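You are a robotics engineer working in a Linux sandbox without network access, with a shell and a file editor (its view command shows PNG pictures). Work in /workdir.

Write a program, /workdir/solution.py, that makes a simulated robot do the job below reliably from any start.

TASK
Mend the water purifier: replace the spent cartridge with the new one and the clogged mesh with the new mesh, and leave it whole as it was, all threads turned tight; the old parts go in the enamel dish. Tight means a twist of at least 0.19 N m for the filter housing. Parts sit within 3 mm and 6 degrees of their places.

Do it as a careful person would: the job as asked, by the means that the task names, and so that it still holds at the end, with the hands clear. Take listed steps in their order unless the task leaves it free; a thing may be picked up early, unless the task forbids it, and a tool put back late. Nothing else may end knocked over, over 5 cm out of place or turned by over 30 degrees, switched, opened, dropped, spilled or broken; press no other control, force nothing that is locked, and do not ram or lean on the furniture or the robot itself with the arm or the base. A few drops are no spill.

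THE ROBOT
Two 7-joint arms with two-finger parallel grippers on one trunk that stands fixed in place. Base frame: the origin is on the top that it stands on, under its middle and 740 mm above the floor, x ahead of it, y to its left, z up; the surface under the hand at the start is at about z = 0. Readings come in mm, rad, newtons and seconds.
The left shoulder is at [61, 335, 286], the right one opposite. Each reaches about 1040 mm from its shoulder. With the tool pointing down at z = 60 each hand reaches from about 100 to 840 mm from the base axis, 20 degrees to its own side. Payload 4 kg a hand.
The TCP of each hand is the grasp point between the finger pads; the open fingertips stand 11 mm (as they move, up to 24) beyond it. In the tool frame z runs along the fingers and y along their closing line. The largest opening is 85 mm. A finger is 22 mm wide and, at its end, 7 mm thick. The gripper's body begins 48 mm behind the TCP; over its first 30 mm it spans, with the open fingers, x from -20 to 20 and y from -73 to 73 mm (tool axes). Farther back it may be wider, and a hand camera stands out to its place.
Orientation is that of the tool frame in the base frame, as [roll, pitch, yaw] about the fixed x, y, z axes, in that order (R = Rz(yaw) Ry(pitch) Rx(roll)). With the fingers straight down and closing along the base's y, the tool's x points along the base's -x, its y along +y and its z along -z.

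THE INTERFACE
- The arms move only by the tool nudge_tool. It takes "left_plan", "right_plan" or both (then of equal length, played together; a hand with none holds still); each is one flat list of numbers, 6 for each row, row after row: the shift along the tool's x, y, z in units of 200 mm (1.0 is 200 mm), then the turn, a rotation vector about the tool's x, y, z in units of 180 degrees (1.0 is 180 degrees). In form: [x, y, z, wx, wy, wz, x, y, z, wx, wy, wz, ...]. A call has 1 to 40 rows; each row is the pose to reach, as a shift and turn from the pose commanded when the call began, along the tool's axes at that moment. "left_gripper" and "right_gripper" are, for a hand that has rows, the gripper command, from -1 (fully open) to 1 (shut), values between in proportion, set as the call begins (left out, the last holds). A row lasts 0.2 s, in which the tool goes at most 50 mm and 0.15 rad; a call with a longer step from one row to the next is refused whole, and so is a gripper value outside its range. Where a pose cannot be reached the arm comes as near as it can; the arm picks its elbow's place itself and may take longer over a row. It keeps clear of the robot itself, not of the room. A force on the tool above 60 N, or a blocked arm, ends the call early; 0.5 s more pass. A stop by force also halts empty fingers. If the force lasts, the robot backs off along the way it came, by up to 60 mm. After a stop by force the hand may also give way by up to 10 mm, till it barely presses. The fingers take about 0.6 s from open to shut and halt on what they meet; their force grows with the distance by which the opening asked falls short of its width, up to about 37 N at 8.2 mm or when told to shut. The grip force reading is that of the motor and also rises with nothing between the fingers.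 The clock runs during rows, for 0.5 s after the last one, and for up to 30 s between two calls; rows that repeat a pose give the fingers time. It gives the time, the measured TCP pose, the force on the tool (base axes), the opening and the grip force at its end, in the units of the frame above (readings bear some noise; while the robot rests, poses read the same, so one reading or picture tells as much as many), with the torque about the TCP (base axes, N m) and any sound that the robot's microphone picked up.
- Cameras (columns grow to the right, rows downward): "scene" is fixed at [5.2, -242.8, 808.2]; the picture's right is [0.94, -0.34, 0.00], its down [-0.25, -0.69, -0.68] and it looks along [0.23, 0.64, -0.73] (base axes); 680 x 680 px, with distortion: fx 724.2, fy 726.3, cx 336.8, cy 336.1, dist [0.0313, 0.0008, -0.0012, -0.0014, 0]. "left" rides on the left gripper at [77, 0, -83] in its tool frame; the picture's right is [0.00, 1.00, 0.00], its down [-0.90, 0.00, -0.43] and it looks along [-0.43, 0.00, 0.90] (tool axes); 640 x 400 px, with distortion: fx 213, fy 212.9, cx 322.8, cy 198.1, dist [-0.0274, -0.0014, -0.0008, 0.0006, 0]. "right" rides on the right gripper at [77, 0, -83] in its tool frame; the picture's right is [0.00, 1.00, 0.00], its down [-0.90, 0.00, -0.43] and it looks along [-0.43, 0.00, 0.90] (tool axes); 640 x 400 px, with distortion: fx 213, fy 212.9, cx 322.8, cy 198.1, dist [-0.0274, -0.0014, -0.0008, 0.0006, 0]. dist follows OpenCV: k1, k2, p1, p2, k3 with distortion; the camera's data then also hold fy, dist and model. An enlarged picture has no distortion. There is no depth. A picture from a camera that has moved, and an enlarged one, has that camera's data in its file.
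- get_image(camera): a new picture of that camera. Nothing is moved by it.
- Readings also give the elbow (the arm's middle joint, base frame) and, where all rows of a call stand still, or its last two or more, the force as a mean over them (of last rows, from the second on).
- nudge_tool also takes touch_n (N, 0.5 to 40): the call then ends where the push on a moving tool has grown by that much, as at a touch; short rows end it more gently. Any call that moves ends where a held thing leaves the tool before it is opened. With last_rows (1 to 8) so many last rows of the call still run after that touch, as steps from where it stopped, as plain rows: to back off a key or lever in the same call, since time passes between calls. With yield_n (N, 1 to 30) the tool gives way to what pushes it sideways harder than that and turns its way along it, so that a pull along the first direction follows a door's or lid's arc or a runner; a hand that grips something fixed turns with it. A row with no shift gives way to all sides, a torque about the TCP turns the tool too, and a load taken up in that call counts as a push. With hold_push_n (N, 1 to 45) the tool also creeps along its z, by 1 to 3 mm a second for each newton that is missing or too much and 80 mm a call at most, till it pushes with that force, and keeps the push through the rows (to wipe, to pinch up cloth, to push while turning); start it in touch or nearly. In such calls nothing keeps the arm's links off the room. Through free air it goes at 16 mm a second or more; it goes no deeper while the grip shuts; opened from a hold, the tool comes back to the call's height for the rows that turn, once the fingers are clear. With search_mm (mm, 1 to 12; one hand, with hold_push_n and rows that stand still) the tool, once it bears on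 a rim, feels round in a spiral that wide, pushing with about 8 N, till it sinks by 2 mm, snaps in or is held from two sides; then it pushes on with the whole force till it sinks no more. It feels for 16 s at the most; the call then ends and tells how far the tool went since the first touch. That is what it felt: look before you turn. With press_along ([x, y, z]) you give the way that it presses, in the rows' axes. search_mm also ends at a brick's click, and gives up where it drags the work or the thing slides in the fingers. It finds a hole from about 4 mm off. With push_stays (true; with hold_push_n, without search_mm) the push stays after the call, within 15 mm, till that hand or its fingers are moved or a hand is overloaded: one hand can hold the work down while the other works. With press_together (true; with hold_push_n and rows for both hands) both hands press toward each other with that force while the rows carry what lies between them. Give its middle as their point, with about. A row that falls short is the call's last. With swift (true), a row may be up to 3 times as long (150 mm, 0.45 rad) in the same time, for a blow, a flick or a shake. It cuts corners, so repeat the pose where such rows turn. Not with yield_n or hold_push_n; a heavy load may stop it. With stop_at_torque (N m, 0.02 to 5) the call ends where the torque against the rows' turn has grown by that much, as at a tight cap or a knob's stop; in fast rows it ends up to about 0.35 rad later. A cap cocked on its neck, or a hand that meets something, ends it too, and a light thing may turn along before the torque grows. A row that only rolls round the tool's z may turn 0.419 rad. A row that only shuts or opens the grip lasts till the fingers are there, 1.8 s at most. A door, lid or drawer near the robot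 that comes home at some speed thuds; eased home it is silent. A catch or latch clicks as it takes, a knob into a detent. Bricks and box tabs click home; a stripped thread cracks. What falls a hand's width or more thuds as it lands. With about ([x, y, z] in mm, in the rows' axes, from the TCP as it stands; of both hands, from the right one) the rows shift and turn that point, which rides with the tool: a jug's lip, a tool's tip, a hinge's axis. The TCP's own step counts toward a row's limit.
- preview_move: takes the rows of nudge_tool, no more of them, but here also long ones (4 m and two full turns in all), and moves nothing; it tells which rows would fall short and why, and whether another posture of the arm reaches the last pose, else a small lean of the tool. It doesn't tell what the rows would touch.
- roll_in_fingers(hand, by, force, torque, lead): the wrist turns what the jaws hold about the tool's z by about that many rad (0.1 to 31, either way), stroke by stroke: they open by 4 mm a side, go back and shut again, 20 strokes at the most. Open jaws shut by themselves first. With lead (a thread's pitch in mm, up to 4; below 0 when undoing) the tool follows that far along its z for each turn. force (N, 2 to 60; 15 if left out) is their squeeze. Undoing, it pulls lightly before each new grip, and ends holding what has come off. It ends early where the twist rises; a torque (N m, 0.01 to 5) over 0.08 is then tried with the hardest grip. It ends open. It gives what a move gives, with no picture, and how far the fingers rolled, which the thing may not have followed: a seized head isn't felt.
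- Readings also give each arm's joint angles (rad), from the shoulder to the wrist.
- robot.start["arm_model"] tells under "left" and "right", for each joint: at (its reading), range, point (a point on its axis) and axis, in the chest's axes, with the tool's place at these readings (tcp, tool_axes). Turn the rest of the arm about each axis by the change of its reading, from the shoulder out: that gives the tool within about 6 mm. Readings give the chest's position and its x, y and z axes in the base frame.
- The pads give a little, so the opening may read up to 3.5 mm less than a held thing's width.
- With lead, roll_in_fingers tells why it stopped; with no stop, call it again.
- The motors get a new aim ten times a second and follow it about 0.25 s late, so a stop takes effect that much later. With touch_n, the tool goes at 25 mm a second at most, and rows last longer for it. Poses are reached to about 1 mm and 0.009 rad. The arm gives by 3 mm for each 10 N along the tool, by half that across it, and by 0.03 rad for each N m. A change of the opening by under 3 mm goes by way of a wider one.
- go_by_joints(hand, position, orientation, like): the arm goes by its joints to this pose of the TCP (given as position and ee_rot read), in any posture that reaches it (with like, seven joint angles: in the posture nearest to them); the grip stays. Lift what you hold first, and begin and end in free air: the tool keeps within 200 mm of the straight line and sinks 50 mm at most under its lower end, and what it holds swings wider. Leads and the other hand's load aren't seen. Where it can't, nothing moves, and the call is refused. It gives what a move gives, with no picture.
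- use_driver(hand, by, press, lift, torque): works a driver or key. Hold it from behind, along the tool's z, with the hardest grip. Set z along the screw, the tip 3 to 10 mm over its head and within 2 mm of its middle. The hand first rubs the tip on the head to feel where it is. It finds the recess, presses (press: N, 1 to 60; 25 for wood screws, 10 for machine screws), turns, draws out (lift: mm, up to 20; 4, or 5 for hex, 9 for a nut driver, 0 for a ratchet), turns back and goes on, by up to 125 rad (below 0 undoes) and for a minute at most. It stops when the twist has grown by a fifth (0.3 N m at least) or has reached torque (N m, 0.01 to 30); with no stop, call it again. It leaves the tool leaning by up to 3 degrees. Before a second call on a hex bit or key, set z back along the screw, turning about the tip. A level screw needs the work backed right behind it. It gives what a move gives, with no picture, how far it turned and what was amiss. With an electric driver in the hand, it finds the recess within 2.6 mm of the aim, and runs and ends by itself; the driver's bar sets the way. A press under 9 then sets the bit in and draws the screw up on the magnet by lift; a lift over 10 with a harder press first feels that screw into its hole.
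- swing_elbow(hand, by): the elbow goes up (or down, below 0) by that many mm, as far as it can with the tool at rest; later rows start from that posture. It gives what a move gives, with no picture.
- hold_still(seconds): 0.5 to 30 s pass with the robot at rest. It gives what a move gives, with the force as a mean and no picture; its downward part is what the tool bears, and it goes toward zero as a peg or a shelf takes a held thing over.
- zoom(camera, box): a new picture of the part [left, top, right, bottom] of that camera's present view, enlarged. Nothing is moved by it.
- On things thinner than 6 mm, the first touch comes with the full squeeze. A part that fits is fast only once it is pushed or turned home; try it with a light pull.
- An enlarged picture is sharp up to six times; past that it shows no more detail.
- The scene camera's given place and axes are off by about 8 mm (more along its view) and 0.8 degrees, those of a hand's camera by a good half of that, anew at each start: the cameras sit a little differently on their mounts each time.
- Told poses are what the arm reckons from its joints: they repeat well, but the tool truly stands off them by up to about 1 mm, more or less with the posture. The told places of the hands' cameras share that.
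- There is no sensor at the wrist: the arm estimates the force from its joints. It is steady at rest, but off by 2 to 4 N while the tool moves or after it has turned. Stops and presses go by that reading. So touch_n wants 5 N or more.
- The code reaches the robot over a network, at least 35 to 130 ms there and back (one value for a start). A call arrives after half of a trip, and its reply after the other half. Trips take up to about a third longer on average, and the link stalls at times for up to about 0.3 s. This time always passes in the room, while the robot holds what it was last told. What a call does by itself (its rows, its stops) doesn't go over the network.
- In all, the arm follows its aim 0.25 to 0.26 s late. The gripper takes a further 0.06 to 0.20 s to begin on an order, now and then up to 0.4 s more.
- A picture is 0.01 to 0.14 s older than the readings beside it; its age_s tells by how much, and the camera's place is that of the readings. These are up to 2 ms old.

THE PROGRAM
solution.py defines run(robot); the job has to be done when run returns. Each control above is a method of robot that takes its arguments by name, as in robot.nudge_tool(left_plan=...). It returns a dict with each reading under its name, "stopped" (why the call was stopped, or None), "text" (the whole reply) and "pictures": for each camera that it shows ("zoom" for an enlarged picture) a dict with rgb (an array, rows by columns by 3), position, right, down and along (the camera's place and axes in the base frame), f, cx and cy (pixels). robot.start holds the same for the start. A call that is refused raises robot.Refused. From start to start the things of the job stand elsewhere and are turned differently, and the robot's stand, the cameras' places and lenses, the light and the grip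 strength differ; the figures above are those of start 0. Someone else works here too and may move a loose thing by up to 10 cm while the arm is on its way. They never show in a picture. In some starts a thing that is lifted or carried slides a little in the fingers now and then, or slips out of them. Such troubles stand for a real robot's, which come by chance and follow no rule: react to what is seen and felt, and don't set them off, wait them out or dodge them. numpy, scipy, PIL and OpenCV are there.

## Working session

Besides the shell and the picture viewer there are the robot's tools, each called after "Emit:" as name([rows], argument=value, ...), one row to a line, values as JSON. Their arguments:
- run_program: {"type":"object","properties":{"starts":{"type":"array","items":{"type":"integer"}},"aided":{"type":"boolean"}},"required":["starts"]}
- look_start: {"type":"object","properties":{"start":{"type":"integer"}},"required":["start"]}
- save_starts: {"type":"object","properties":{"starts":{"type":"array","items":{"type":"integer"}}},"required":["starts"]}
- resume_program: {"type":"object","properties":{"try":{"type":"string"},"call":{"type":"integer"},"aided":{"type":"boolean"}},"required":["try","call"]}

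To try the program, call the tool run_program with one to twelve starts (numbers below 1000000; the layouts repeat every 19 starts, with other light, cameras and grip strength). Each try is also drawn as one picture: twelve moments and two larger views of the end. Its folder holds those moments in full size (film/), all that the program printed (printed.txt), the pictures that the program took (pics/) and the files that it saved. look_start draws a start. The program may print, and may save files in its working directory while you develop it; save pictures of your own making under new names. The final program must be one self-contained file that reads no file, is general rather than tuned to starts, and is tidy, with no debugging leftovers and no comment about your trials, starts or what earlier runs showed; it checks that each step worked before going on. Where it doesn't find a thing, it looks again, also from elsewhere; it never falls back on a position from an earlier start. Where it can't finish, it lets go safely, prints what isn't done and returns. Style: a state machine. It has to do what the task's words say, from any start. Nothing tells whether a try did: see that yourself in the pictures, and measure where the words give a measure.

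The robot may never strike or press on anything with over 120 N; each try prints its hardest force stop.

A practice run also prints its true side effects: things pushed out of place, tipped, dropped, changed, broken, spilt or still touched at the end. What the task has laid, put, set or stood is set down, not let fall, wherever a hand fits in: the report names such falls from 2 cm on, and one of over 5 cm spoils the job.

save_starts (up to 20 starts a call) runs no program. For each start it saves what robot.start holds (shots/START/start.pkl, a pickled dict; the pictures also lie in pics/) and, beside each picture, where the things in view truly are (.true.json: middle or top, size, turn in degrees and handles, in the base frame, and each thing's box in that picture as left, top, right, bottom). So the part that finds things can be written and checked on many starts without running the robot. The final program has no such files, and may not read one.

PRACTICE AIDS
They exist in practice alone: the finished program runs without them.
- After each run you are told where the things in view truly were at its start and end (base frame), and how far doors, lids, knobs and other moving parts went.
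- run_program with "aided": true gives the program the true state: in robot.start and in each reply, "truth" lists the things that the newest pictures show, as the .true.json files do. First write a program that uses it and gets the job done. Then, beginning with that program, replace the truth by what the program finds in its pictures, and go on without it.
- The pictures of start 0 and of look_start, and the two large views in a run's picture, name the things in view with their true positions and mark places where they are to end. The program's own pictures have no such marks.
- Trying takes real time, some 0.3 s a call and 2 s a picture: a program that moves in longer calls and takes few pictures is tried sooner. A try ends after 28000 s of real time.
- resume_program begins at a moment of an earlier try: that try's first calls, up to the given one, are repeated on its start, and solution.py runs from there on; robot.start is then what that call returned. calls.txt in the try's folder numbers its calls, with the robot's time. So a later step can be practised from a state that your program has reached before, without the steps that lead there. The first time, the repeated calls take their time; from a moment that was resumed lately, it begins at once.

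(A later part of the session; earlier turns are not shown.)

```bash
cd /workdir/dev/src; cat b_vision.py
```

```text
# ---------------------------------------------------------------- seeing

def tint(rgb):
    """Redness, blueness and brightness, on log scales."""
    red, green, blue = np.moveaxis(np.log(np.asarray(rgb, np.float32) + 6), -1, 0)
    return np.stack([red - green, blue - green, (red + green + blue) / 3], -1)


class Camera:
    """What is learnt about a hand's camera: its mount's shift, turn and scale, and its colour cast."""

    def __init__(self):
        self.error = np.zeros(7)
        self.cast = np.zeros(3, np.float32)

    def balance(self, views):
        """Takes the colour cast from the wood of the table."""
        ground = grid(np.arange(50, 450, 6), np.arange(-300, 400, 6), 0)
        tints = np.vstack([tint(view.rgb[view.pixels(ground[view.shows(ground)])]) for view in views])
        mode = tint(WOOD)
        for _ in range(20):
            distances = np.linalg.norm((tints - mode)[:, :2], axis=1)
            mode = np.median(tints[distances <= max(0.15, np.percentile(distances, 10))], 0)
        self.cast = mode - tint(WOOD)


class View:
    """A picture freed of distortion, with the camera's pose and the fingers that stand in it."""

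    def __init__(self, picture, camera, fingers):
        self.camera, self.fingers = camera, fingers
        self.told_eye = np.array(picture["position"], float)
        told_axes = np.array([picture["right"], picture["down"], picture["along"]], float).T
        self.told_axes = Rotation.from_matrix(told_axes).as_matrix()
        self.focus = np.array([picture["f"], picture.get("fy", picture["f"])], float)
        self.centre = np.array([picture["cx"], picture["cy"]], float)
        self.rgb = np.ascontiguousarray(picture["rgb"], np.uint8)
        self.size = np.array(self.rgb.shape[1::-1])
        if picture.get("dist") is not None:
            lens = np.vstack([np.c_[np.diag(self.focus), self.centre], UP])
            self.rgb = cv2.undistort(self.rgb, lens, np.array(picture["dist"], float))
        self.slopes, self.likenesses = {}, {}

    @property
    def eye(self):
        return self.told_eye + self.told_axes @ self.camera.error[:3]

    def project(self, points):
        axes = self.told_axes @ cv2.Rodrigues(self.camera.error[3:6])[0]
        rays = ((points - self.eye).reshape(-1, 3) @ axes).reshape(points.shape)
        focus = self.focus * (1 + self.camera.error[6])
        return rays[..., :2] / np.maximum(rays[..., 2:], 1) * focus + self.centre

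    def within(self, spots):
        return (np.minimum(spots[..., 0], spots[..., 1]) > 3) \
            & (spots[..., 0] < self.size[0] - 4) & (spots[..., 1] < self.size[1] - 4)

    def pixels(self, points):
        spots = np.clip(self.project(points) + 0.5, 0, self.size - 1).astype(int)
        return spots[..., 1], spots[..., 0]

    def grain(self, point):
        """The size of a pixel at that point."""
        return max((point - self.eye) @ self.told_axes[:, 2], 30) / self.focus[0]

    @cached_property
    def clear(self):
        """The pixels that are neither on the border nor hidden by the fingers."""
        mask = np.zeros(self.rgb.shape[:2], np.uint8)
        mask[4:-4, 4:-4] = 1
        for hull in self.fingers:
            spots = np.clip(self.project(hull), -9999, 9999)
            cv2.fillConvexPoly(mask, cv2.convexHull(spots.astype(np.int32)), 0)
        return mask > 0

    def shows(self, points, screens=()):
        shown = self.clear[self.pixels(points)]
        for screen in screens:
            shown[shown] = ~screen.hides(points[shown], self.eye)
        return shown

    def likeness(self, colour):
        """For each pixel, from 0 to 1, how much it is of that colour."""
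        if colour not in self.likenesses:
            wanted = tint(colour)
            off = tint(cv2.GaussianBlur(self.rgb, (0, 0), 0.6)) - self.camera.cast - wanted
            hue = (wanted - tint(WHITE))[:2]
            depth = np.linalg.norm(hue)
            way = unit(hue) if depth > 0.1 else unit((tint(WOOD) - tint(WHITE))[:2])
            distance = (off[..., :2] @ way / (0.13 + 0.22 * depth)) ** 2 \
                + (off[..., :2] @ [way[1], -way[0]] / (0.07 + 0.16 * depth)) ** 2 + (off[..., 2] / 0.6) ** 2
            self.likenesses[colour] = (self.clear / (1 + distance ** 2 / 2)).astype(np.float32)
        return self.likenesses[colour]

    def slope(self, spots, normals, blur):
        """How sharply the colour changes across a line at the spots, less its change along it."""
        stride = 1 + blur // 2
        if blur not in self.slopes:
            smooth = np.log(cv2.GaussianBlur(self.rgb.astype(np.float32), (0, 0), blur) + 25)
            gain = np.hypot(blur, 1) / np.sqrt(2) / 8
            self.slopes[blur] = [cv2.Sobel(smooth, -1, 1 - i, i, scale=gain)[::stride, ::stride].copy() for i in (0, 1)]
        spots, normals = spots.astype(np.float32) / stride, normals.astype(np.float32)
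        right, down = [cv2.remap(part, spots, None, cv2.INTER_LINEAR) for part in self.slopes[blur]]
        across = np.linalg.norm(right * normals[..., :1] + down * normals[..., 1:], axis=-1)
        lengthwise = np.linalg.norm(right * normals[..., 1:] - down * normals[..., :1], axis=-1)
        return np.maximum(across - lengthwise, 0)


class Outline:
    """The points of the things' edges that a view should show; lines that coincide count once."""

    def __init__(self, view, things, screens):
        points, ways = map(np.vstack, zip(*[thing.edges(view.eye) for thing in things]))
        for thing in reversed(things):
            bare = ~thing.hides(points, view.eye)
            points, ways = points[bare], ways[bare]
        shown = view.shows(points, screens)
        self.view, self.share = view, shown.sum() / max(len(shown), 1)
        cells = view.project(points[shown]) // max(1, 1 / view.grain(things[-1].middle))
        single = np.flatnonzero(shown)[np.sort(np.unique(cells @ [1, 1e4], return_index=True)[1])]
        self.points = points[single]
        self.spots = view.project(self.points)
        ways = unit(view.project(self.points + 0.1 * ways[single]) - self.spots)
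        self.normals = ways[:, ::-1] * [1, -1]
        self.weights = np.zeros(len(self.points))

    def snap(self, blur):
        """Moves each spot to the nearest strong edge of the picture and weighs it by that edge."""
        if len(self.points):
            steps = np.arange(-8, 9) / 2 * blur
            normals = self.normals[:, None]
            slopes = self.view.slope(self.spots[:, None] + steps[:, None] * normals, normals, blur)
            before, here, after = slopes[:, :-2], slopes[:, 1:-1], slopes[:, 2:]
            peaks = here * (here >= before) * (here > after) * np.exp(-(steps[1:-1] / blur) ** 2 / 8)
            best = np.arange(len(peaks)), peaks.argmax(1)
            bend = np.maximum(2 * here - before - after, 1e-9)
            shift = steps[1:-1] + np.clip((after - before) / bend, -1, 1) * blur / 4
            self.spots = self.spots + shift[best][:, None] * self.normals
            self.weights = (peaks[best] > 0) * here[best] ** 2 / (here[best] ** 2 + 0.02 ** 2)
        return self

    def misses(self, points):
        return ((self.view.project(points) - self.spots) * self.normals).sum(1)


def solve(misses, weights, start, scales):
    """Robust least squares for values that are each expected at 0, give or take 1."""
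    values, unity = start.copy(), np.eye(len(start))
    for scale in scales:
        miss = misses(values)
        rates = np.array([(misses(values + 1e-3 * way) - miss) / 1e-3 for way in unity])
        weighted = rates * 0.1 * weights / (scale ** 2 + miss ** 2)
        values -= np.linalg.solve(weighted @ rates.T + unity, weighted @ miss + values)
    return values


class Body:
    """Things that move as one, by a shift and a turn (six values) in a frame about a pivot."""

    def __init__(self, things, pivot=None, frame=None):
        self.things, self.homes = things, [(thing.place, thing.axes) for thing in things]
        self.pivot = things[0].place if pivot is None else pivot
        self.frame = np.eye(3) if frame is None else frame

    def motion(self, values):
        turn = Rotation.from_rotvec(values[..., 3:] @ self.frame.T).as_matrix()
        return turn, self.pivot - turn @ self.pivot + values[..., :3] @ self.frame.T

    def put(self, values):
        turn, shift = self.motion(values)
        for thing, (place, axes) in zip(self.things, self.homes):
            thing.place, thing.axes = turn @ place + shift, turn @ axes

    def carry(self, points, old, new):
        """Where points of the body go when it changes from the old values to the new."""
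        (old_turn, old_shift), (turn, shift) = self.motion(old), self.motion(new)
        return (points - old_shift) @ old_turn @ np.swapaxes(turn, -1, -2) + shift[..., None, :]


def agreement(things, views, screens):
    """The share of the things' edges that the views confirm, and how much speaks for them in all."""
    outlines = [Outline(view, things, screens).snap(1) for view in views]
    hits = np.concatenate([o.weights / (1 + (o.misses(o.points) / 1.3) ** 4) for o in outlines])
    return hits.sum() / (len(hits) + 15), (hits - 0.3).sum()


def guesses(body, outlines, span):
    """The few best of a grid of poses within the span, and the blur that suits its spacing."""
    rates = np.array([np.concatenate([o.misses(body.carry(o.points, np.zeros(6), way / 10)) for o in outlines])
                      for way in np.diag(span)]) * 10
    ways, gains, _ = np.linalg.svd(rates / np.sqrt(rates.shape[1]), full_matrices=False)
    extents = np.minimum(abs(ways).sum(0), 1.4)
    for blur in (1, 2, 3, 4, 6, 9):
        counts = (extents * gains / (1.3 * blur)).round().astype(int)
        if np.prod(2.0 * counts + 1) * len(outlines) < 20000:
            break
    cells = grid(*[np.arange(-count, count + 1) for count in counts])
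    poses = cells * extents / np.maximum(counts, 1) @ ways.T
    cells, poses = cells[abs(poses).max(1) < 1.3], poses[abs(poses).max(1) < 1.3] * span
    scores = np.zeros(len(poses))
    for outline in outlines:
        some = slice(None, None, 1 + len(outline.points) // 130)
        for batch in np.array_split(np.arange(len(poses)), 1 + len(poses) // 4000):
            spots = outline.view.project(body.carry(outline.points[some], np.zeros(6), poses[batch]))
            slopes = outline.view.slope(spots, outline.normals[some], blur)
            scores[batch] += (slopes / (slopes + 0.03)).sum(1)
    best = []
    least = 0.75 * scores.max()
    while len(best) < 1 + 5 // len(outlines) and scores.max() > least:
        best.append(poses[scores.argmax()])
        scores[abs(cells - cells[scores.argmax()]).max(1) < 1.5] = 0
    return best, blur


def fit(body, views, screens, span):
    """Moves the body onto the edges in the views, by about the span at most; gives the agreement."""
    span, things = np.array(span, float), body.things
    screens = [screen for screen in screens if screen not in things]
    outlines = [o for o in (Outline(view, things, screens) for view in views) if len(o.points) > 12]
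    if not outlines:
        return 0.0
    views = [outline.view for outline in outlines]
    starts, coarse = guesses(body, outlines, span)
    results = []
    for start, first in [(np.zeros(6), 1), (np.zeros(6), 4)] + [(start, coarse) for start in starts]:
        values = start / np.maximum(span, 1e-9)
        for blur in (first, *[finer for finer in (4, 2, 1) if finer < first], 1):
            now = values * span
            body.put(now)
            outlines = [Outline(view, things, screens).snap(blur) for view in views]
            values = solve(
                lambda new: np.concatenate([o.misses(body.carry(o.points, now, new * span)) for o in outlines]),
                np.concatenate([o.weights for o in outlines]), values, (1.5 * blur, 0.7 * blur))
        body.put(values * span)
        if abs(values).max() < 3:
            quality, evidence = agreement(things, views, screens)
            results.append((evidence - 4 * values @ values, quality, values * span))
    _, quality, values = max(results, key=lambda result: result[0], default=(0, 0, np.zeros(6)))
    body.put(values)
    return quality


def calibrate(camera, things, views, screens):
    """Finds the camera's error from views of the same things; gives the worst view's agreement.

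    All but the first thing are round, so they give a first answer however the whole is turned.
    """
    screens = [screen for screen in screens if screen not in things]
    body, outlines = Body(things[1:]), []
    for view in views:
        fit(body, [view], screens, (14, 14, 10, 0, 0, 0))
        outlines.append(Outline(view, body.things, screens).snap(1))
        outlines[-1].points += body.pivot - things[1].place
        body.put(np.zeros(6))
    spread = np.array([10, 10, 0.7, 0.003, 0.003, 0.05, 5, 5, 5, 0.01, 0.01, 0.01, 0.002])

    def misses(values):
        pose, camera.error = np.split(values * spread, [6])
        return np.concatenate([o.misses(body.carry(o.points, np.zeros(6), pose)) for o in outlines])

    for scales, turn in (((20, 8, 4, 2, 2), 0.25), ((3, 2, 1.5), 0.02), ((1.5, 1.5), 0.005), ((1.5, 1.5), 0.005)):
        body, start = Body(things), np.r_[np.zeros(6), camera.error] / spread
        values = solve(misses, np.concatenate([o.weights for o in outlines]), start, scales)
        pose, camera.error = np.split(values * spread, [6])
        body.put(pose * [1, 1, 0, 0, 0, 1])
        fit(Body(things), views, screens, (0.3, 0.3, 0, 0, 0, turn))
        outlines = [Outline(view, things, screens).snap(2 if turn > 0.1 else 1) for view in views]
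    body, qualities = Body(things), []
    for view in views:
        qualities.append(fit(body, [view], screens, (1, 1, 1, 0, 0, 0)))
        body.put(np.zeros(6))
    return min(qualities)


def colour_share(colour, spots, normals, views, places, axes, screens=()):
    """For each place, how much of what the views show of the spots has that colour."""
    shown, seen = np.full(len(places), 0.2), np.full(len(places), 1.2)
    points = places[:, None] + spots @ axes.T
    for view in views:
        facing = unit(view.eye - places - axes @ spots.mean(0)) @ axes @ normals.T
        pixels = view.pixels(points)
        weights = np.clip(2 * facing - 0.3, 0, 1) * view.clear[pixels]
        for screen in screens:
            weights *= ~screen.hides(points.reshape(-1, 3), view.eye).reshape(weights.shape)
        shown += (view.likeness(colour)[pixels] * weights).sum(1)
        seen += weights.sum(1)
    return shown / seen


def paint_scores(paint, views, places, axes, screens=()):
    """The places at which the views best show that paint, and how well they do."""
    scores = np.ones(len(places))
    for layer in paint:
        batches = np.array_split(places, 1 + len(places) // 1000)
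        shares = np.concatenate([colour_share(*layer, views, batch, axes, screens) for batch in batches])
        scores = scores * shares ** (1 / len(paint))
        best = np.argsort(-scores)[:max(200, len(places) // 8)]
        places, scores = places[best], scores[best]
    return places, scores


def paint_of(things):
    """The paint of things that move as one, in the frame of the first, less what they cover."""
    first, paint = things[0], []
    for thing in reversed(things):
        for colour, spots, normals in thing.paint:
            spots, normals = thing.world(spots), normals @ thing.axes.T
            bare = np.ones(len(spots), bool)
            for other in things:
                bare &= other.gap(spots + normals) > 0
            if bare.any():
                paint.append((colour, first.local(spots[bare]), normals[bare] @ first.axes))
    return paint


def search(things, views, screens, options, leaning=False):
    """Puts the things where the views best show them, among the options (places, axes).

    Gives how well the edges and the colours agree there.
    """
    first, paint = things[0], paint_of(things)
    screens = [screen for screen in screens if screen not in things]
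    offsets = [first.local(thing.place) for thing in things]
    size = np.linalg.norm(first.high - first.low)
    marks = np.array([first.low, first.high]) * (UP if isinstance(first, Part) else 1)

    def put(place, axes):
        for thing, offset in zip(things, offsets):
            thing.place, thing.axes = place + axes @ offset, axes

    def rate(edges):
        return edges, paint_scores(paint, views, first.place[None], first.axes, screens)[1][0], first.place, first.axes

    ranked = []
    for places, axes in options:
        places, scores = paint_scores(paint, views, places, axes)
        ranked += [(score, place, axes) for place, score in zip(places[:200].copy(), scores)]
    ranked.sort(key=lambda entry: -entry[0])
    tried, results = [], [(0, 0, first.place, first.axes)]
    for score, place, axes in ranked:
        if len(tried) >= (10 if max(result[0] for result in results) > 0.55 else 25) or score < 0.5 * ranked[0][0]:
            break
        ends = place + marks @ axes.T
        distances = np.array([np.linalg.norm(ends - other, axis=1).max()
                              for other, upright in tried if np.isclose(upright, axes[2, 2])])
        if (distances > size / 7).all() and (distances < size / 2).sum() < 4:
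            tried.append((ends, axes[2, 2]))
            put(place, axes)
            turn = 0 if apart(*ends) < 1 else 0.14
            results.append(rate(fit(Body(things, first.middle), views, screens, (8 + size / 50,) * 2 + (0, 0, 0, turn))))
            propped = any(screen.gap(first.middle[None])[0] < size / 2 + 10 for screen in screens)
            if leaning and propped and results[-1][0] < 0.6:
                put(place, axes)
                results.append(rate(fit(Body(things, first.middle, axes), views, screens, (9, 9, 9, 0.2, 0.2, 0)) - 0.08))
    edges, colours, place, axes = max(results, key=lambda result: result[0] ** 2 * result[1])
    put(place, axes)
    return edges, colours
```

```bash
cd /workdir/dev/src; cat c_arm.py
```

```text
# ---------------------------------------------------------------- moving

UPPER_ARM, FOREARM, HAND = 421, 314, 310
WIDEST = 85
ROLL_STEP = 0.19


class Setback(Exception):
    """A step did not work out; the job takes stock and tries again."""


def tool_axes(poses):
    return turned(poses[..., 3], poses[..., 4]) * [1, -1, -1]


def shifted(poses, shift):
    poses = np.array(poses, float)
    poses[..., :3] += shift
    return poses


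def raised(poses, height):
    """The poses, lifted to that height if they are lower."""
    poses = np.array(poses, float)
    poses[..., 2] = np.maximum(poses[..., 2], height)
    return poses


def unlike(poses, pose):
    """How much the poses differ from that one, apart from their height: under 1 is much the same."""
    return apart(poses, pose) / 25 + abs(wrap(poses[:, 3:] - pose[3:])) @ [1.5, 2.5]


def line(start, goal, step=35, turn=0.12):
    change = np.r_[goal[:3] - start[:3], wrap(goal[3] - start[3]), goal[4] - start[4]]
    count = int(max(np.linalg.norm(change[:3]) / step, np.linalg.norm(change[3:]) / turn)) + 1
    return start + np.linspace(0, 1, count + 1)[1:, None] * change


class Arm:
    """One arm with its gripper and camera. aim and aim_axes follow the commanded pose."""

    def __init__(self, robot, hand):
        self.robot, self.hand, self.reading = robot, hand, robot.start
        column = robot.start["arm_model"][hand]["point"][0]
        self.shoulder = np.array([column[0], column[1], 0]) + robot.start["chest position"]
        self.side = np.sign(self.shoulder[1])
        self.camera = Camera()
        self.sync()
        picture = robot.start["pictures"][hand]
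        mount = {key: self.aim_axes.T @ picture[key] for key in ("right", "down", "along")}
        mount["position"] = self.aim_axes.T @ (picture["position"] - self.aim)
        self.finder = View({**picture, **mount}, self.camera, [])

    def read(self, name):
        return np.array(self.reading[f"{self.hand}_{name}"], float)

    @property
    def place(self):
        return self.read("position")

    @property
    def axes(self):
        return Rotation.from_euler("xyz", self.read("ee_rot")).as_matrix()

    @property
    def opening(self):
        return float(self.read("grip_width"))

    @property
    def pose(self):
        axes = self.aim_axes
        return np.r_[self.aim, np.arctan2(axes[0, 1], -axes[1, 1]), np.arctan2(-axes[2, 0], -axes[2, 2])]

    def sync(self):
        """Reckons on from the measured pose, so that the next move makes up for what is off."""
        self.aim, self.aim_axes = self.place, self.axes

    def wrist(self, poses):
        return poses[..., :3] - HAND * tool_axes(poses)[..., 2] - self.shoulder

    def posture(self, poses):
        """The joint angles that reach the poses with the elbow up."""
        wrist = self.wrist(poses)
        span = np.clip(np.linalg.norm(wrist, axis=-1), UPPER_ARM - FOREARM + 1, UPPER_ARM + FOREARM - 1)
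        elbow = np.arccos((span ** 2 - UPPER_ARM ** 2 - FOREARM ** 2) / (2 * UPPER_ARM * FOREARM))
        shoulder = np.arccos(unit(wrist)[..., 2]) - np.arcsin(FOREARM * np.sin(elbow) / span)
        rest = np.swapaxes(turned(bearing(wrist), shoulder + elbow), -1, -2) @ tool_axes(poses)
        return np.stack([
            -self.side * bearing(wrist), shoulder, 0 * elbow, elbow, self.side * bearing(rest[..., 2]),
            np.arccos(np.clip(rest[..., 2, 2], -1, 1)), -self.side * bearing(rest[..., 2, :])], -1)

    def ease(self, poses):
        """How far the joints stay from their limits: below 0 is out of reach, 1 is comfortable."""
        joints = self.posture(poses)
        low, high = [-2.7, -2, -1, 0.35, -1.9, 0.2, -2.85], [2.7, 2, 1, 2.49, 1.9, 1.95, 2.85]
        room = np.minimum(joints - low, high - joints) / [0.3, 0.3, 1, 0.35, 0.5, 0.25, 0.8]
        room[..., 3] = np.minimum((joints[..., 3] - low[3]) / 0.35, (high[3] - joints[..., 3]) / 0.1)
        return np.minimum(room.min(-1), 1)

    def swing(self, start, goal):
        """The poses of a move that takes the wrist round the shoulder."""
        def polar(pose):
            wrist = self.wrist(pose)
            return [bearing(wrist), np.hypot(*wrist[:2]), pose[2], wrap(pose[3] - bearing(wrist)), pose[4]]

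        angle, radius, height, turn, lean = np.linspace(polar(start), polar(goal), 600).T
        places = self.shoulder + radius[:, None] * toward(angle) \
            - HAND * np.sin(lean)[:, None] * toward(angle + turn)
        poses = np.c_[places[:, :2], height, angle + turn, lean]
        steps = np.diff(poses, axis=0)
        rows = np.maximum(np.linalg.norm(steps[:, :3], axis=1) / 40, np.linalg.norm(steps[:, 3:], axis=1) / 0.13)
        rows = np.r_[0, np.cumsum(rows + 1e-9)]
        marks = np.linspace(0, rows[-1], int(rows[-1]) + 2)[1:]
        return np.stack([np.interp(marks, rows, column) for column in poses.T], -1)

    def plan(self, poses):
        shifts = (poses[:, :3] - self.aim) @ self.aim_axes / 200
        turns = Rotation.from_matrix(self.aim_axes.T @ tool_axes(poses)).as_rotvec() / np.pi
        for before, turn in zip(turns, turns[1:]):
            if np.linalg.norm(turn - before) > 1:
                turn -= 2 * unit(turn)
        return {f"{self.hand}_plan": np.c_[shifts, turns].ravel().tolist()}

    def can_follow(self, poses):
        some = np.unique(np.linspace(0, len(poses) - 1, 40).round().astype(int))
        try:
            reply = self.robot.preview_move(**self.plan(poses[some]))
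        except self.robot.Refused:
            return False
        return not any("fall short" in key for key in reply)

    def play(self, poses, rest=2, **options):
        """Moves through the poses in one call; tells whether it got to the end without a stop."""
        poses = np.vstack([poses] + [poses[-1]] * rest)
        self.reading = self.robot.nudge_tool(**self.plan(poses), **options)
        self.aim, self.aim_axes = poses[-1, :3], tool_axes(poses[-1])
        if any("out of reach" in key for key in self.reading):
            self.sync()
            raise Setback("the arm fell short")
        if self.reading["stopped"]:
            self.sync()
        return not self.reading["stopped"]

    def travel(self, poses):
        """Moves through free air, and brings the elbow back up whenever it drifts aside."""
        for stretch in np.array_split(poses, 1 + len(poses) // 22):
            if not self.play(stretch, rest=1):
                raise Setback(self.reading["stopped"])
            if np.linalg.norm(self.read("wrist_force")) > 20:
                raise Setback("the arm has met something")
            if abs(self.read("joint angles")[2]) > 0.45:
                self.take_posture(stretch[-1])

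    def take_posture(self, pose):
        angles = Rotation.from_matrix(tool_axes(pose)).as_euler("xyz")
        try:
            self.reading = self.robot.go_by_joints(
                hand=self.hand, position=pose[:3].tolist(), orientation=angles.tolist(),
                like=self.posture(pose).tolist())
        except self.robot.Refused:
            return False
        self.sync()
        if self.reading["stopped"]:
            raise Setback(self.reading["stopped"])
        return True

    def go(self, pose, step=25):
        """Moves straight to a pose nearby."""
        self.sync()
        poses = line(self.pose, pose, step)
        for stretch in np.array_split(poses, 1 + len(poses) // 38):
            if not self.play(stretch):
                raise Setback(self.reading["stopped"])

    def line_up(self, pose, point=(0, 0, 0)):
        """Goes to the pose until that point of the tool frame is truly over its place."""
        for _ in range(3):
            self.go(pose)
            if apart(self.place + self.axes @ point, pose[:3] + tool_axes(pose) @ point) < 0.35:
                break

    def feel(self, pose, step, depth):
        """Feels its way down to the pose; tells whether it got below the height depth."""
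        for _ in range(8):
            self.sync()
            height = self.place[2]
            if self.play(line(self.pose, pose, step)[:38], touch_n=7) and self.place[2] > self.aim[2] + 1.5:
                self.relax()
            if self.place[2] < depth or self.place[2] > height - 1:
                break
        return self.place[2] < depth

    def wait(self, seconds):
        self.reading = self.robot.hold_still(seconds=seconds)
        self.sync()

    def relax(self):
        """Stops pushing."""
        self.play(np.r_[self.place, self.pose[3:]][None], rest=0)

    def jaws(self, opening):
        command = float(np.clip(1 - 2 * opening / WIDEST, -1, 1))
        self.play(self.pose[None], rest=0, **{f"{self.hand}_gripper": command})

    def roll(self, angle, rise=0.0, step=ROLL_STEP, **options):
        """Turns the upright tool, anticlockwise from above; tells whether it got to the end."""
        shares = np.linspace(0, 1, int(abs(angle) / step) + 2)[1:, None]
        return self.play(self.pose + shares * [0, 0, rise, angle, 0], **options)

    def look(self, things=(), margin=12):
        """Takes a picture: of the whole view or, enlarged, of the things."""
        if things:
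            points = np.vstack([thing.world(lump.corners) for thing in things for lump in thing.lumps])
            points, size = (points - self.place) @ self.axes, self.finder.size
            spots = np.clip(self.finder.project(points), 0, size)
            reach = np.ptp(spots, axis=0) / 2 + margin / self.finder.grain(points[points[:, 2].argmin()])
            reach = size * np.clip((reach / size).max(), 0.09, 0.49)
            middle = np.clip((spots.min(0) + spots.max(0)) / 2, reach, size - reach)
            box = np.r_[middle - reach, middle + reach].round().astype(int).tolist()
            picture = self.robot.zoom(camera=self.hand, box=box)["pictures"]["zoom"]
        else:
            picture = self.robot.get_image(camera=self.hand)["pictures"][self.hand]
        return View(picture, self.camera, self.place + hand_hulls(self.opening) @ self.axes.T)
```

```bash
cd /workdir/dev/src; cat d_room.py
```

```text
# ---------------------------------------------------------------- the table and what is on it

SHUT_HEIGHT = 30
ENOUGH_EDGES = 0.37
ENOUGH_COLOUR = 0.15
TABLE_AREA = np.array([[-120, -620], [700, 620]])


class Table:
    """Where the things are, as far as the camera has told.

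    An unknown thing has not been seen yet, a missing one has to be looked for, and a confirmed
    one has just been found where it was thought to be.
    """

    def __init__(self, stand):
        self.stand, self.wall, self.leaflet = stand, make_wall(), make_leaflet()
        self.foot, self.neck = make_foot(), make_neck()
        self.dish = make_tray("enamel dish", WHITE, 180, 30)
        self.tray = make_tray("blue tray", TRAY_BLUE, 170, 12)
        self.housing, self.retainer = make_housing(), make_retainer()
        self.cartridge = make_cartridge("new cartridge", CAP_BLUE, PLEATS)
        self.mesh = make_mesh("new mesh", GREEN, WIRE)
        self.worn = [make_cartridge("spent cartridge", SLATE, RUST), make_mesh("clogged mesh", OLIVE, RUST)]
        self.wanted = [self.cartridge, self.mesh, self.retainer, self.housing]
        self.mounted, self.held, self.overviews = [], None, []
        for part in (*self.worn, self.retainer):
            self.mount(part, part.seat)
        self.mount(self.housing, SHUT_HEIGHT)
        self.unknown = {group[0] for group in self.groups()}
        self.missing, self.confirmed = {self.foot, self.leaflet}, set()

    def mount(self, part, height):
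        part.place, part.axes = self.foot.world(height * UP), self.foot.axes
        if part not in self.mounted:
            self.mounted.append(part)

    def unmount(self, part):
        if part in self.mounted:
            self.mounted.remove(part)

    def miss(self, thing):
        self.unmount(thing)
        self.missing.add(thing)
        raise Setback(f"the {thing.name} is not where it was")

    @property
    def purifier(self):
        return [self.foot, self.neck, *self.mounted]

    @property
    def stack_top(self):
        return max(thing.place[2] + thing.high[2] for thing in self.purifier[1:])

    @property
    def loose(self):
        return [part for part in self.wanted + self.worn if part not in self.mounted and part is not self.held]

    def groups(self):
        return [self.purifier] + [[thing] for thing in (self.leaflet, self.dish, self.tray, *self.loose)]

    def located(self, thing):
        return thing not in self.unknown and thing not in self.missing

    def screens(self, skip=()):
        things = [thing for group in self.groups() if self.located(group[0]) for thing in group]
        return [thing for thing in (self.stand, *things, self.held) if thing and thing not in skip]

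    def gap(self, points, skip=()):
        things = [thing for group in self.groups() if group[0] not in self.unknown for thing in group]
        things += [self.stand] + [self.wall] * (self.leaflet in things)
        return np.min([thing.gap(points) for thing in things if thing not in skip], 0)

    def floor(self, places):
        """The places, set on whatever bears a part there."""
        places = places * [1, 1, 0]
        for thing, height, margin in ((self.tray, 4, -3), (self.dish, 4, -3), (self.foot, 30, -8)):
            if self.located(thing):
                places[..., 2] = np.where(thing.covers(places, margin), height, places[..., 2])
        return places

    def in_dish(self, part):
        return part in self.loose and self.dish.covers(part.world(part.corners), 3).all() and part.middle[2] < 65

    def bare(self, places):
        """Whether the overviews show an empty surface at each place and round it."""
        points = self.floor(places[:, None] + np.vstack([loop(radius, 0, count=8) for radius in (15, 45)]))
        shown = [view.likeness(colour)[view.pixels(points)] for view in self.overviews for colour in (WOOD, TRAY_BLUE)]
        return (np.max(shown, 0) > 0.6).all(1)

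    def options(self, thing, reach, fallen):
        """The poses, as (places, axes), in which to look for a thing within reach of its last place."""
        low, high = TABLE_AREA
        if thing not in self.unknown:
            low, high = np.maximum(low, thing.middle[:2] - reach), np.minimum(high, thing.middle[:2] + reach)
        step = 4.5 if isinstance(thing, Part) else 14 if thing is self.leaflet else 9
        places = grid(np.arange(low[0], high[0], step), np.arange(low[1], high[1], step), 0)
        yaws = np.arange(24) * FULL_TURN / 24
        if not isinstance(thing, Part):
            for other in filter(self.located, (self.foot, self.leaflet, self.dish, self.tray)):
                places = places[~other.covers(places, 25)]
            return [(places, turned(yaw)) for yaw in (yaws[:12] if thing in (self.dish, self.tray) else yaws)]
        places, girth = self.floor(places), min(thing.radius, thing.height / 2)
        places = places[self.gap(places + girth * UP, self.missing) > girth - 12]
        if not fallen:
            return [(places, np.eye(3))]
        places = np.vstack([places, self.foot.world(grid(0, 0, self.stack_top - np.array([0, 5, 10])))])
        attitudes = [turned(yaw, tilt) for tilt in thing.rests for yaw in (yaws if 0 < tilt < np.pi else [0.0])]
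        seats = self.foot.world(grid(0, 0, np.arange(thing.seat, max(thing.seat + 1, self.stack_top), 4)))
        return [(seats, np.eye(3))] + [(places - thing.sole(axes), axes) for axes in attitudes]

    def find(self, views, reach=np.inf, fallen=False, least_edges=ENOUGH_EDGES):
        """Looks in the views for the missing things."""
        for group in self.groups():
            first, before, middle = group[0], Body(group), group[0].middle
            if first in self.missing:
                edges, colours = search(
                    group, views, self.screens(), self.options(first, reach, fallen), fallen and isinstance(first, Part))
                if edges < least_edges or colours < ENOUGH_COLOUR:
                    before.put(np.zeros(6))
                    continue
                if fallen and apart(first.middle, middle) < 8:
                    self.confirmed.add(first)
                self.missing.discard(first)
                self.unknown.discard(first)

    def refresh(self, views):
        """Follows up the things that wide views show well; tells whether any of them is gone."""
        missed = len(self.missing)
        for group in self.groups():
            first, body, screens = group[0], Body(group, group[0].middle), self.screens(group)
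            if not self.located(first) or first in self.confirmed:
                continue
            good = [view for view in views if view.grain(first.middle) < 2 and Outline(view, group, screens).share > 0.55]
            if good and fit(body, good, screens, (3, 3, 0, 0, 0, 0.03)) < (ENOUGH_EDGES if first in self.loose else 0.5):
                body.put(np.zeros(6))
                self.missing.add(first)
        return len(self.missing) > missed

    def measure_purifier(self, view):
        """Measures where the purifier stands, and checks that its topmost part is still on it."""
        body, top = Body(self.purifier), self.mounted[-1:]
        if fit(body, [view], self.screens(), (6, 6, 0, 0, 0, 0.01)) < ENOUGH_EDGES:
            body.put(np.zeros(6))
            self.miss(top[0] if top and self.foot in self.confirmed else self.foot)
        if top and agreement(top, [view], self.screens(top))[0] < 0.28:
            self.miss(top[0])

    def measure(self, part, view):
        """Measures a part that stands upright or, if that fits clearly worse, one that leans or lies."""
        before, results = Body([part]), []
        if abs(part.axes[2, 2]) > 0.98:
            axes = np.diag([1, np.sign(part.axes[2, 2]), np.sign(part.axes[2, 2])])
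            part.place, part.axes = part.middle - axes[:, 2] * part.height / 2, axes
            span = (7, 7, 0.5 if part in self.mounted else 4, 0, 0, 0)
            results.append((fit(Body([part]), [view], self.screens(), span), 0.1, Body([part])))
        if not results or results[0][0] < 0.6:
            before.put(np.zeros(6))
            body = Body([part], part.middle, part.axes)
            results.append((fit(body, [view], self.screens(), (7, 7, 7, 0.15, 0.15, 0)), 0, Body([part])))
        quality, _, best = max(results, key=lambda result: result[0] + result[1])
        (before if quality < ENOUGH_EDGES else best).put(np.zeros(6))
        if quality < ENOUGH_EDGES:
            self.miss(part)


# ---------------------------------------------------------------- planning

CARRY_HEIGHT = 158
LEANS = np.arange(-12, 13) * 0.25
MOST_LEAN = 1.6
HEADINGS = np.arange(32) * FULL_TURN / 32
PLAY = 17
SHOVE = 55
PALM = grid((-28, 0, 28), (-15, 15), -46)

# A grip's lean is that of the tool when the part in it is upright. A delivery is final if its spot
# is where the part belongs, and its tilt is the part's when it is let go.
Grip = namedtuple("Grip", "cost handle lean pose")
Delivery = namedtuple("Delivery", "cost final spot tilt pose")


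class Hold:
    """How a part sits in the fingers: its width there, and its origin and axes in the tool frame."""

    def __init__(self, part, width, place, axes):
        self.part, self.width = part, width
        self.offset, self.axes = axes.T @ (part.place - place), axes.T @ part.axes
        if part.reversible and self.height < part.height / 5:
            self.offset, self.axes = self.offset + part.height * self.axes[:, 2], self.axes * [1, -1, -1]

    @property
    def height(self):
        """How far up the part the TCP is."""
        return -self.offset @ self.axes[:, 2]

    @property
    def lean(self):
        """The lean of the tool at which the part is upright."""
        return np.arctan2(-self.axes[0, 2], -self.axes[2, 2])

    @property
    def suits_fitting(self):
        """Whether the fingers are out of the way, and the camera sees the part from the side."""
        return self.height > self.part.handle.height - 10 and -0.35 < self.lean < 1.15

    def follow(self, place, axes):
        self.part.place, self.part.axes = place + axes @ self.offset, axes @ self.axes

    def poses(self, spots, headings, tilt):
        """The poses of the tool that set the part on the spots with that tilt."""
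        poses = np.c_[spots, headings, np.full(len(spots), wrap(self.lean + tilt))]
        return shifted(poses, -tool_axes(poses) @ self.offset - turned(poses[:, 3]) @ self.part.sole(turned(0.0, tilt)))

    def balls(self):
        return np.c_[self.part.skin @ self.axes.T + self.offset, np.zeros(len(self.part.skin))]


class Planner:
    """Chooses poses and ways that are within reach, clear of the things, and not yet tried in vain."""

    def __init__(self, arm, table):
        self.arm, self.table, self.tried = arm, table, []

    def clearance(self, poses, balls, skip=()):
        points = poses[:, None, :3] + balls[:, :3] @ np.swapaxes(tool_axes(poses), 1, 2)
        over_floor = points[..., 2] - self.table.floor(points)[..., 2] - balls[:, 3]
        return np.minimum(self.table.gap(points, skip) - balls[:, 3], 3 * over_floor).min(1)

    def cost(self, poses, balls, skip=()):
        """What speaks against each pose: infinite if it is out of reach or too near to something."""
        ease, cost = self.arm.ease(poses), np.full(len(poses), np.inf)
        good = (ease > 0) & (abs(poses[:, 4]) < MOST_LEAN)
        if good.any():
            room = np.minimum(self.clearance(poses[good], balls, skip), 35)
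            cost[good] = np.where(room > 1.5, 2 * (1 - room / 35) ** 2 + np.maximum(5 - room, 0) / 2, np.inf)
        for tried in self.tried:
            cost += 2 * (unlike(poses, tried) < 1)
        return cost + (1 - ease) ** 2 + 0.02 * self.arm.posture(poses)[:, 6] ** 2 + 0.75 * poses[:, 4] ** 2

    def route(self, goal, hold=None, then=()):
        """A clear way to the goal from which the arm can go on to further poses, or None."""
        arm = self.arm
        arm.sync()
        balls = hand_balls(arm.opening)
        if hold:
            balls = np.vstack([balls, hold.balls()])
        start = arm.pose
        needed = min(15, self.clearance(np.array([start, goal]), balls).min() - 2)
        for height in [0, *np.arange(max(start[2], goal[2]), 400, 40)]:
            up, over = raised(start, height), raised(goal, height)
            legs = [arm.swing(up, over)]
            if up[2] > start[2]:
                legs = [line(start, up), up] + legs
            if over[2] > goal[2]:
                legs = legs + [over, line(over, goal)]
            way = np.vstack(legs)
            if arm.ease(way).min() > min(0, arm.ease(start)) - 0.1 and self.clearance(way, balls).min() > needed \
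                    and arm.can_follow(np.vstack([way, *then])):
                return way
        return None

    def grip_poses(self, part, handle, lean):
        """The poses that take the part by the handle so that it is upright when the tool has that lean."""
        axis, tip = part.axes[:, 2], fingertip(handle.width)
        headings = np.r_[HEADINGS, bearing(axis), bearing(axis) + np.pi]
        headings = headings[abs(toward(headings + np.pi / 2) @ axis) < 0.02]
        leans = wrap(lean + np.arctan2(toward(headings) @ axis, axis[2]))
        poses = np.c_[np.tile(part.world(handle.height * UP), (len(leans), 1)), headings, leans]

        def overreach(height, angle):
            return tip + (11 * abs(np.sin(angle)) - height) / np.maximum(np.cos(angle), 0.01)

        over_floor = np.minimum(poses[:, 2] - self.table.floor(poses[:, :3])[:, 2] - 4, handle.depth)
        back = np.maximum(overreach(over_floor, leans), max(overreach(handle.height - handle.ledge, lean), 0))
        from_below = np.isfinite(handle.ledge) and np.cos(lean) < 0
        return shifted(poses, -back[:, None] * tool_axes(poses)[..., 2])[(back < tip + 0.5) & (not from_below)]

    @staticmethod
    def over(poses, part):
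        return raised(poses, max(CARRY_HEIGHT + 22, part.top + 50))

    @staticmethod
    def outlooks(poses, spots):
        """For poses that set a part on the spots: those above, and those aside that show the spots."""
        above = shifted(poses, (CARRY_HEIGHT - spots[:, 2:]) * UP)
        return above, shifted(above, -np.clip(55 - 130 * poses[:, 4:], 0, 80) * toward(poses[:, 3]))

    def spots(self, part, final):
        """The places where the part may be set down, and what speaks against each."""
        table = self.table
        if not final:
            spots = table.floor(table.foot.place + grid(np.arange(-360, 361, 18), np.arange(-360, 361, 18), 0))
            spots = spots[table.bare(spots) & ~table.dish.covers(spots) & (spots[:, 0] > 60) & (spots[:, 2] < 10)]
            cost = apart(spots, table.foot.place) / 300 + np.maximum(1 - table.gap(spots + 90 * UP, [part]) / 110, 0) * 3
            poses = np.c_[spots + (part.handle.height + 10) * UP, bearing(spots - self.arm.shoulder), np.zeros(len(spots))]
            for stage in (poses, *self.outlooks(poses, spots)):
                cost += np.where(self.arm.ease(stage) > 0, (1 - self.arm.ease(stage)) / 2, 9)
            for other in table.loose:
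                cost += (other is not part) * np.maximum(1 - apart(spots, other.middle) / 170, 0) * 3
        elif part in table.worn:
            local = grid((-52, -40, -25, 0, 25, 40, 52), (-36, -18, 0, 18, 36), 0)
            spots = table.floor(table.dish.world(local))
            cost = apart(abs(local), np.array([40, 0])) / 30 - apart(spots, self.arm.shoulder) / 400
        else:
            return table.foot.world(part.seat * UP)[None], np.zeros(1)
        room = np.min([table.gap(spots + height * UP, [part]) for height in (6, 25, 70)], 0) - part.radius
        cost, best = cost + np.maximum(1 - room / 30, 0), []
        for i in np.argsort(cost):
            if len(best) < 16 and room[i] > 10 and (apart(spots[best], spots[i]) > (15 if final else 30)).all():
                best.append(i)
        return spots[best], cost[best] - cost[best].min(initial=np.inf)

    def deliveries(self, hold, targets):
        """The ways to set the part down on the targets {final: (spots, costs)}, the better kinds first."""
        part, table = hold.part, self.table
        tilts = {*part.rests, *[0.5, 1.0] * bool(part.height < part.radius)} - {np.pi}
        tilts = sorted(tilts | {-tilt for tilt in tilts}, key=lambda tilt: (abs(tilt), tilt))
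        balls = hand_balls(hold.width + PLAY)
        for final, (places, place_costs) in targets.items():
            fitting = final and part in table.wanted
            which, headings = grid(np.arange(len(places)), HEADINGS).T
            spots, skip = places[which.astype(int)], [part] + table.mounted * fitting
            for tilt in [0] * bool(hold.suits_fitting) if fitting else tilts:
                poses = hold.poses(spots, headings, tilt)
                costs = [self.cost(stage, balls, skip) for stage in (poses, *self.outlooks(poses, spots))]
                if tilt:
                    costs.append(self.cost(shifted(poses, 8 * UP), hold.balls(), skip))
                if abs(tilt) > 1.5 and not final:
                    costs.append(self.cost(np.c_[poses[:, :4], np.full(len(poses), 0.7 * np.sign(tilt))], balls, skip))
                cost = place_costs[which.astype(int)] + np.max(costs, 0) + (abs(tilt) / 3 if final else 4 + 2 * abs(tilt))
                for i in np.argsort(cost)[:min(np.isfinite(cost).sum(), 25)]:
                    yield Delivery(cost[i], final, spots[i], tilt, poses[i])

    def targets(self, part, due):
        return {final: self.spots(part, final) for final in ([True, False] if due else [False])}

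    def grips(self, part):
        """The grips for which the hand has room, in lists of those that hold the part alike."""
        mounted = self.table.mounted
        handles = part.handles[:1] if part in mounted else part.handles
        if part.axes[2, 2] < 0.9:
            handles = handles + [handle._replace(depth=5) for handle in handles]
        for rank, handle in enumerate(handles):
            balls = hand_balls(handle.width + PLAY)
            skip = [part] + mounted * bool(rank == 0 and apart(part.middle, self.table.foot.place) < 15)
            for lean in LEANS:
                poses = self.grip_poses(part, handle, lean)
                if len(poses) and part.gap(poses[0, :3] + PALM @ tool_axes(poses[0]).T).min() > 2:
                    costs = np.maximum(self.cost(poses, balls, skip), self.cost(self.over(poses, part), balls, skip))
                    costs += (rank + max(-lean, 0)) / 3
                    yield [Grip(costs[i], handle, lean, poses[i]) for i in np.argsort(costs) if np.isfinite(costs[i])]

    def pick(self, part, due):
        """The best grip on the part that also serves to set it down, and the way to above it."""
        targets, grips = self.targets(part, due), []
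        for alike in sorted(filter(None, self.grips(part)), key=lambda alike: alike[0].cost):
            cost, handle, _, pose = alike[0]
            if sum(grip.cost < cost + 1 for grip in grips) > 12:
                break
            onward = next(self.deliveries(Hold(part, handle.width, pose[:3], tool_axes(pose)), targets), None)
            grips += [grip._replace(cost=grip.cost + onward.cost) for grip in alike if onward]
        for grip in sorted(grips, key=lambda grip: grip.cost)[:40]:
            way = self.route(self.over(grip.pose, part), then=[grip.pose])
            if way is not None:
                return grip, way
        return None, None

    def shove(self, part):
        """The poses between which the shut fingers shove a hemmed-in part toward open space, and the way."""
        table, balls, choices = self.table, hand_balls(0), []
        skin, attitudes = part.world(part.skin), grid(HEADINGS[::2], (-0.7, -0.35, 0, 0.35, 0.7))
        for direction in toward(bearing(part.axes[:, 2]) + HEADINGS[::2]):
            gaps = [table.gap(skin + 2 * UP + length * direction, [part]).min() for length in np.linspace(0, SHOVE, 4)]
            behind = part.middle + direction * (((skin - part.middle) @ direction).min() - 18)
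            tip = np.r_[behind[:2], max(part.bottom, table.floor(behind)[2]) + min(14, part.top - part.bottom - 10)]
            starts = np.c_[np.tile(tip, (len(attitudes), 1)), attitudes]
            starts = shifted(starts, -fingertip(0) * tool_axes(starts)[..., 2])
            stages = [shifted(starts, length * direction) for length in np.linspace(0, SHOVE + 10, 4)]
            costs = [self.cost(stage, balls, [part]) for stage in stages]
            costs += [self.cost(stage, balls) for stage in (starts, self.over(starts, part))]
            goal = part.middle + SHOVE * direction
            room = min(table.gap(goal + grid(0, 0, (0, 60)), [part]).min(), goal[0] - TABLE_AREA[0, 0] - 80, 90)
            if min(gaps) > min(gaps[0], 2) - 3 and room > 0:
                choices += zip(np.max(costs, 0) - room / 12, starts, stages[-1])
        for cost, start, end in sorted(choices, key=lambda choice: choice[0])[:30]:
            way = self.route(self.over(start, part), then=[start, end]) if np.isfinite(cost) else None
            if way is not None:
                return start, end, way
        table.missing.add(part)
        raise Setback(f"the {part.name} is out of reach")

    def deliver(self, hold, due):
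        """The best delivery of the held part, and the way to a pose that shows its spot."""
        for delivery in self.deliveries(hold, self.targets(hold.part, due)):
            above, aside = self.outlooks(delivery.pose[None], delivery.spot[None])
            way = self.route(aside[0], hold, then=[above, delivery.pose])
            if way is not None:
                return delivery, way
        raise Setback(f"no place for the {hold.part.name} is within reach")

    def strokes(self, direction):
        """The widest stroke that the upright hand can make on the housing, and the way to its start."""
        housing, balls = self.table.housing, hand_balls(WIDEST)
        turns = np.arange(-16, 17) * 0.15
        poses = grid(*housing.world(housing.handle.height * UP), bearing(housing.place - self.arm.shoulder) + turns, 0)
        free = (self.clearance(poses, balls, self.table.mounted) > 12) & (self.arm.ease(poses) > 0)
        for count in (26, 22, 18, 14, 10, 7):
            starts = [i for i in range(len(turns) - count) if free[i:i + count + 1].all()]
            for i in sorted(starts, key=lambda i: abs(turns[i] + turns[i + count]))[::3]:
                stroke = poses[i:i + count + 1][::direction]
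                way = self.route(self.over(stroke[0], housing), then=stroke)
                if way is not None:
                    return stroke[0, 3], count * 0.15, way
        raise Setback("the hand has no room to turn the housing")
```

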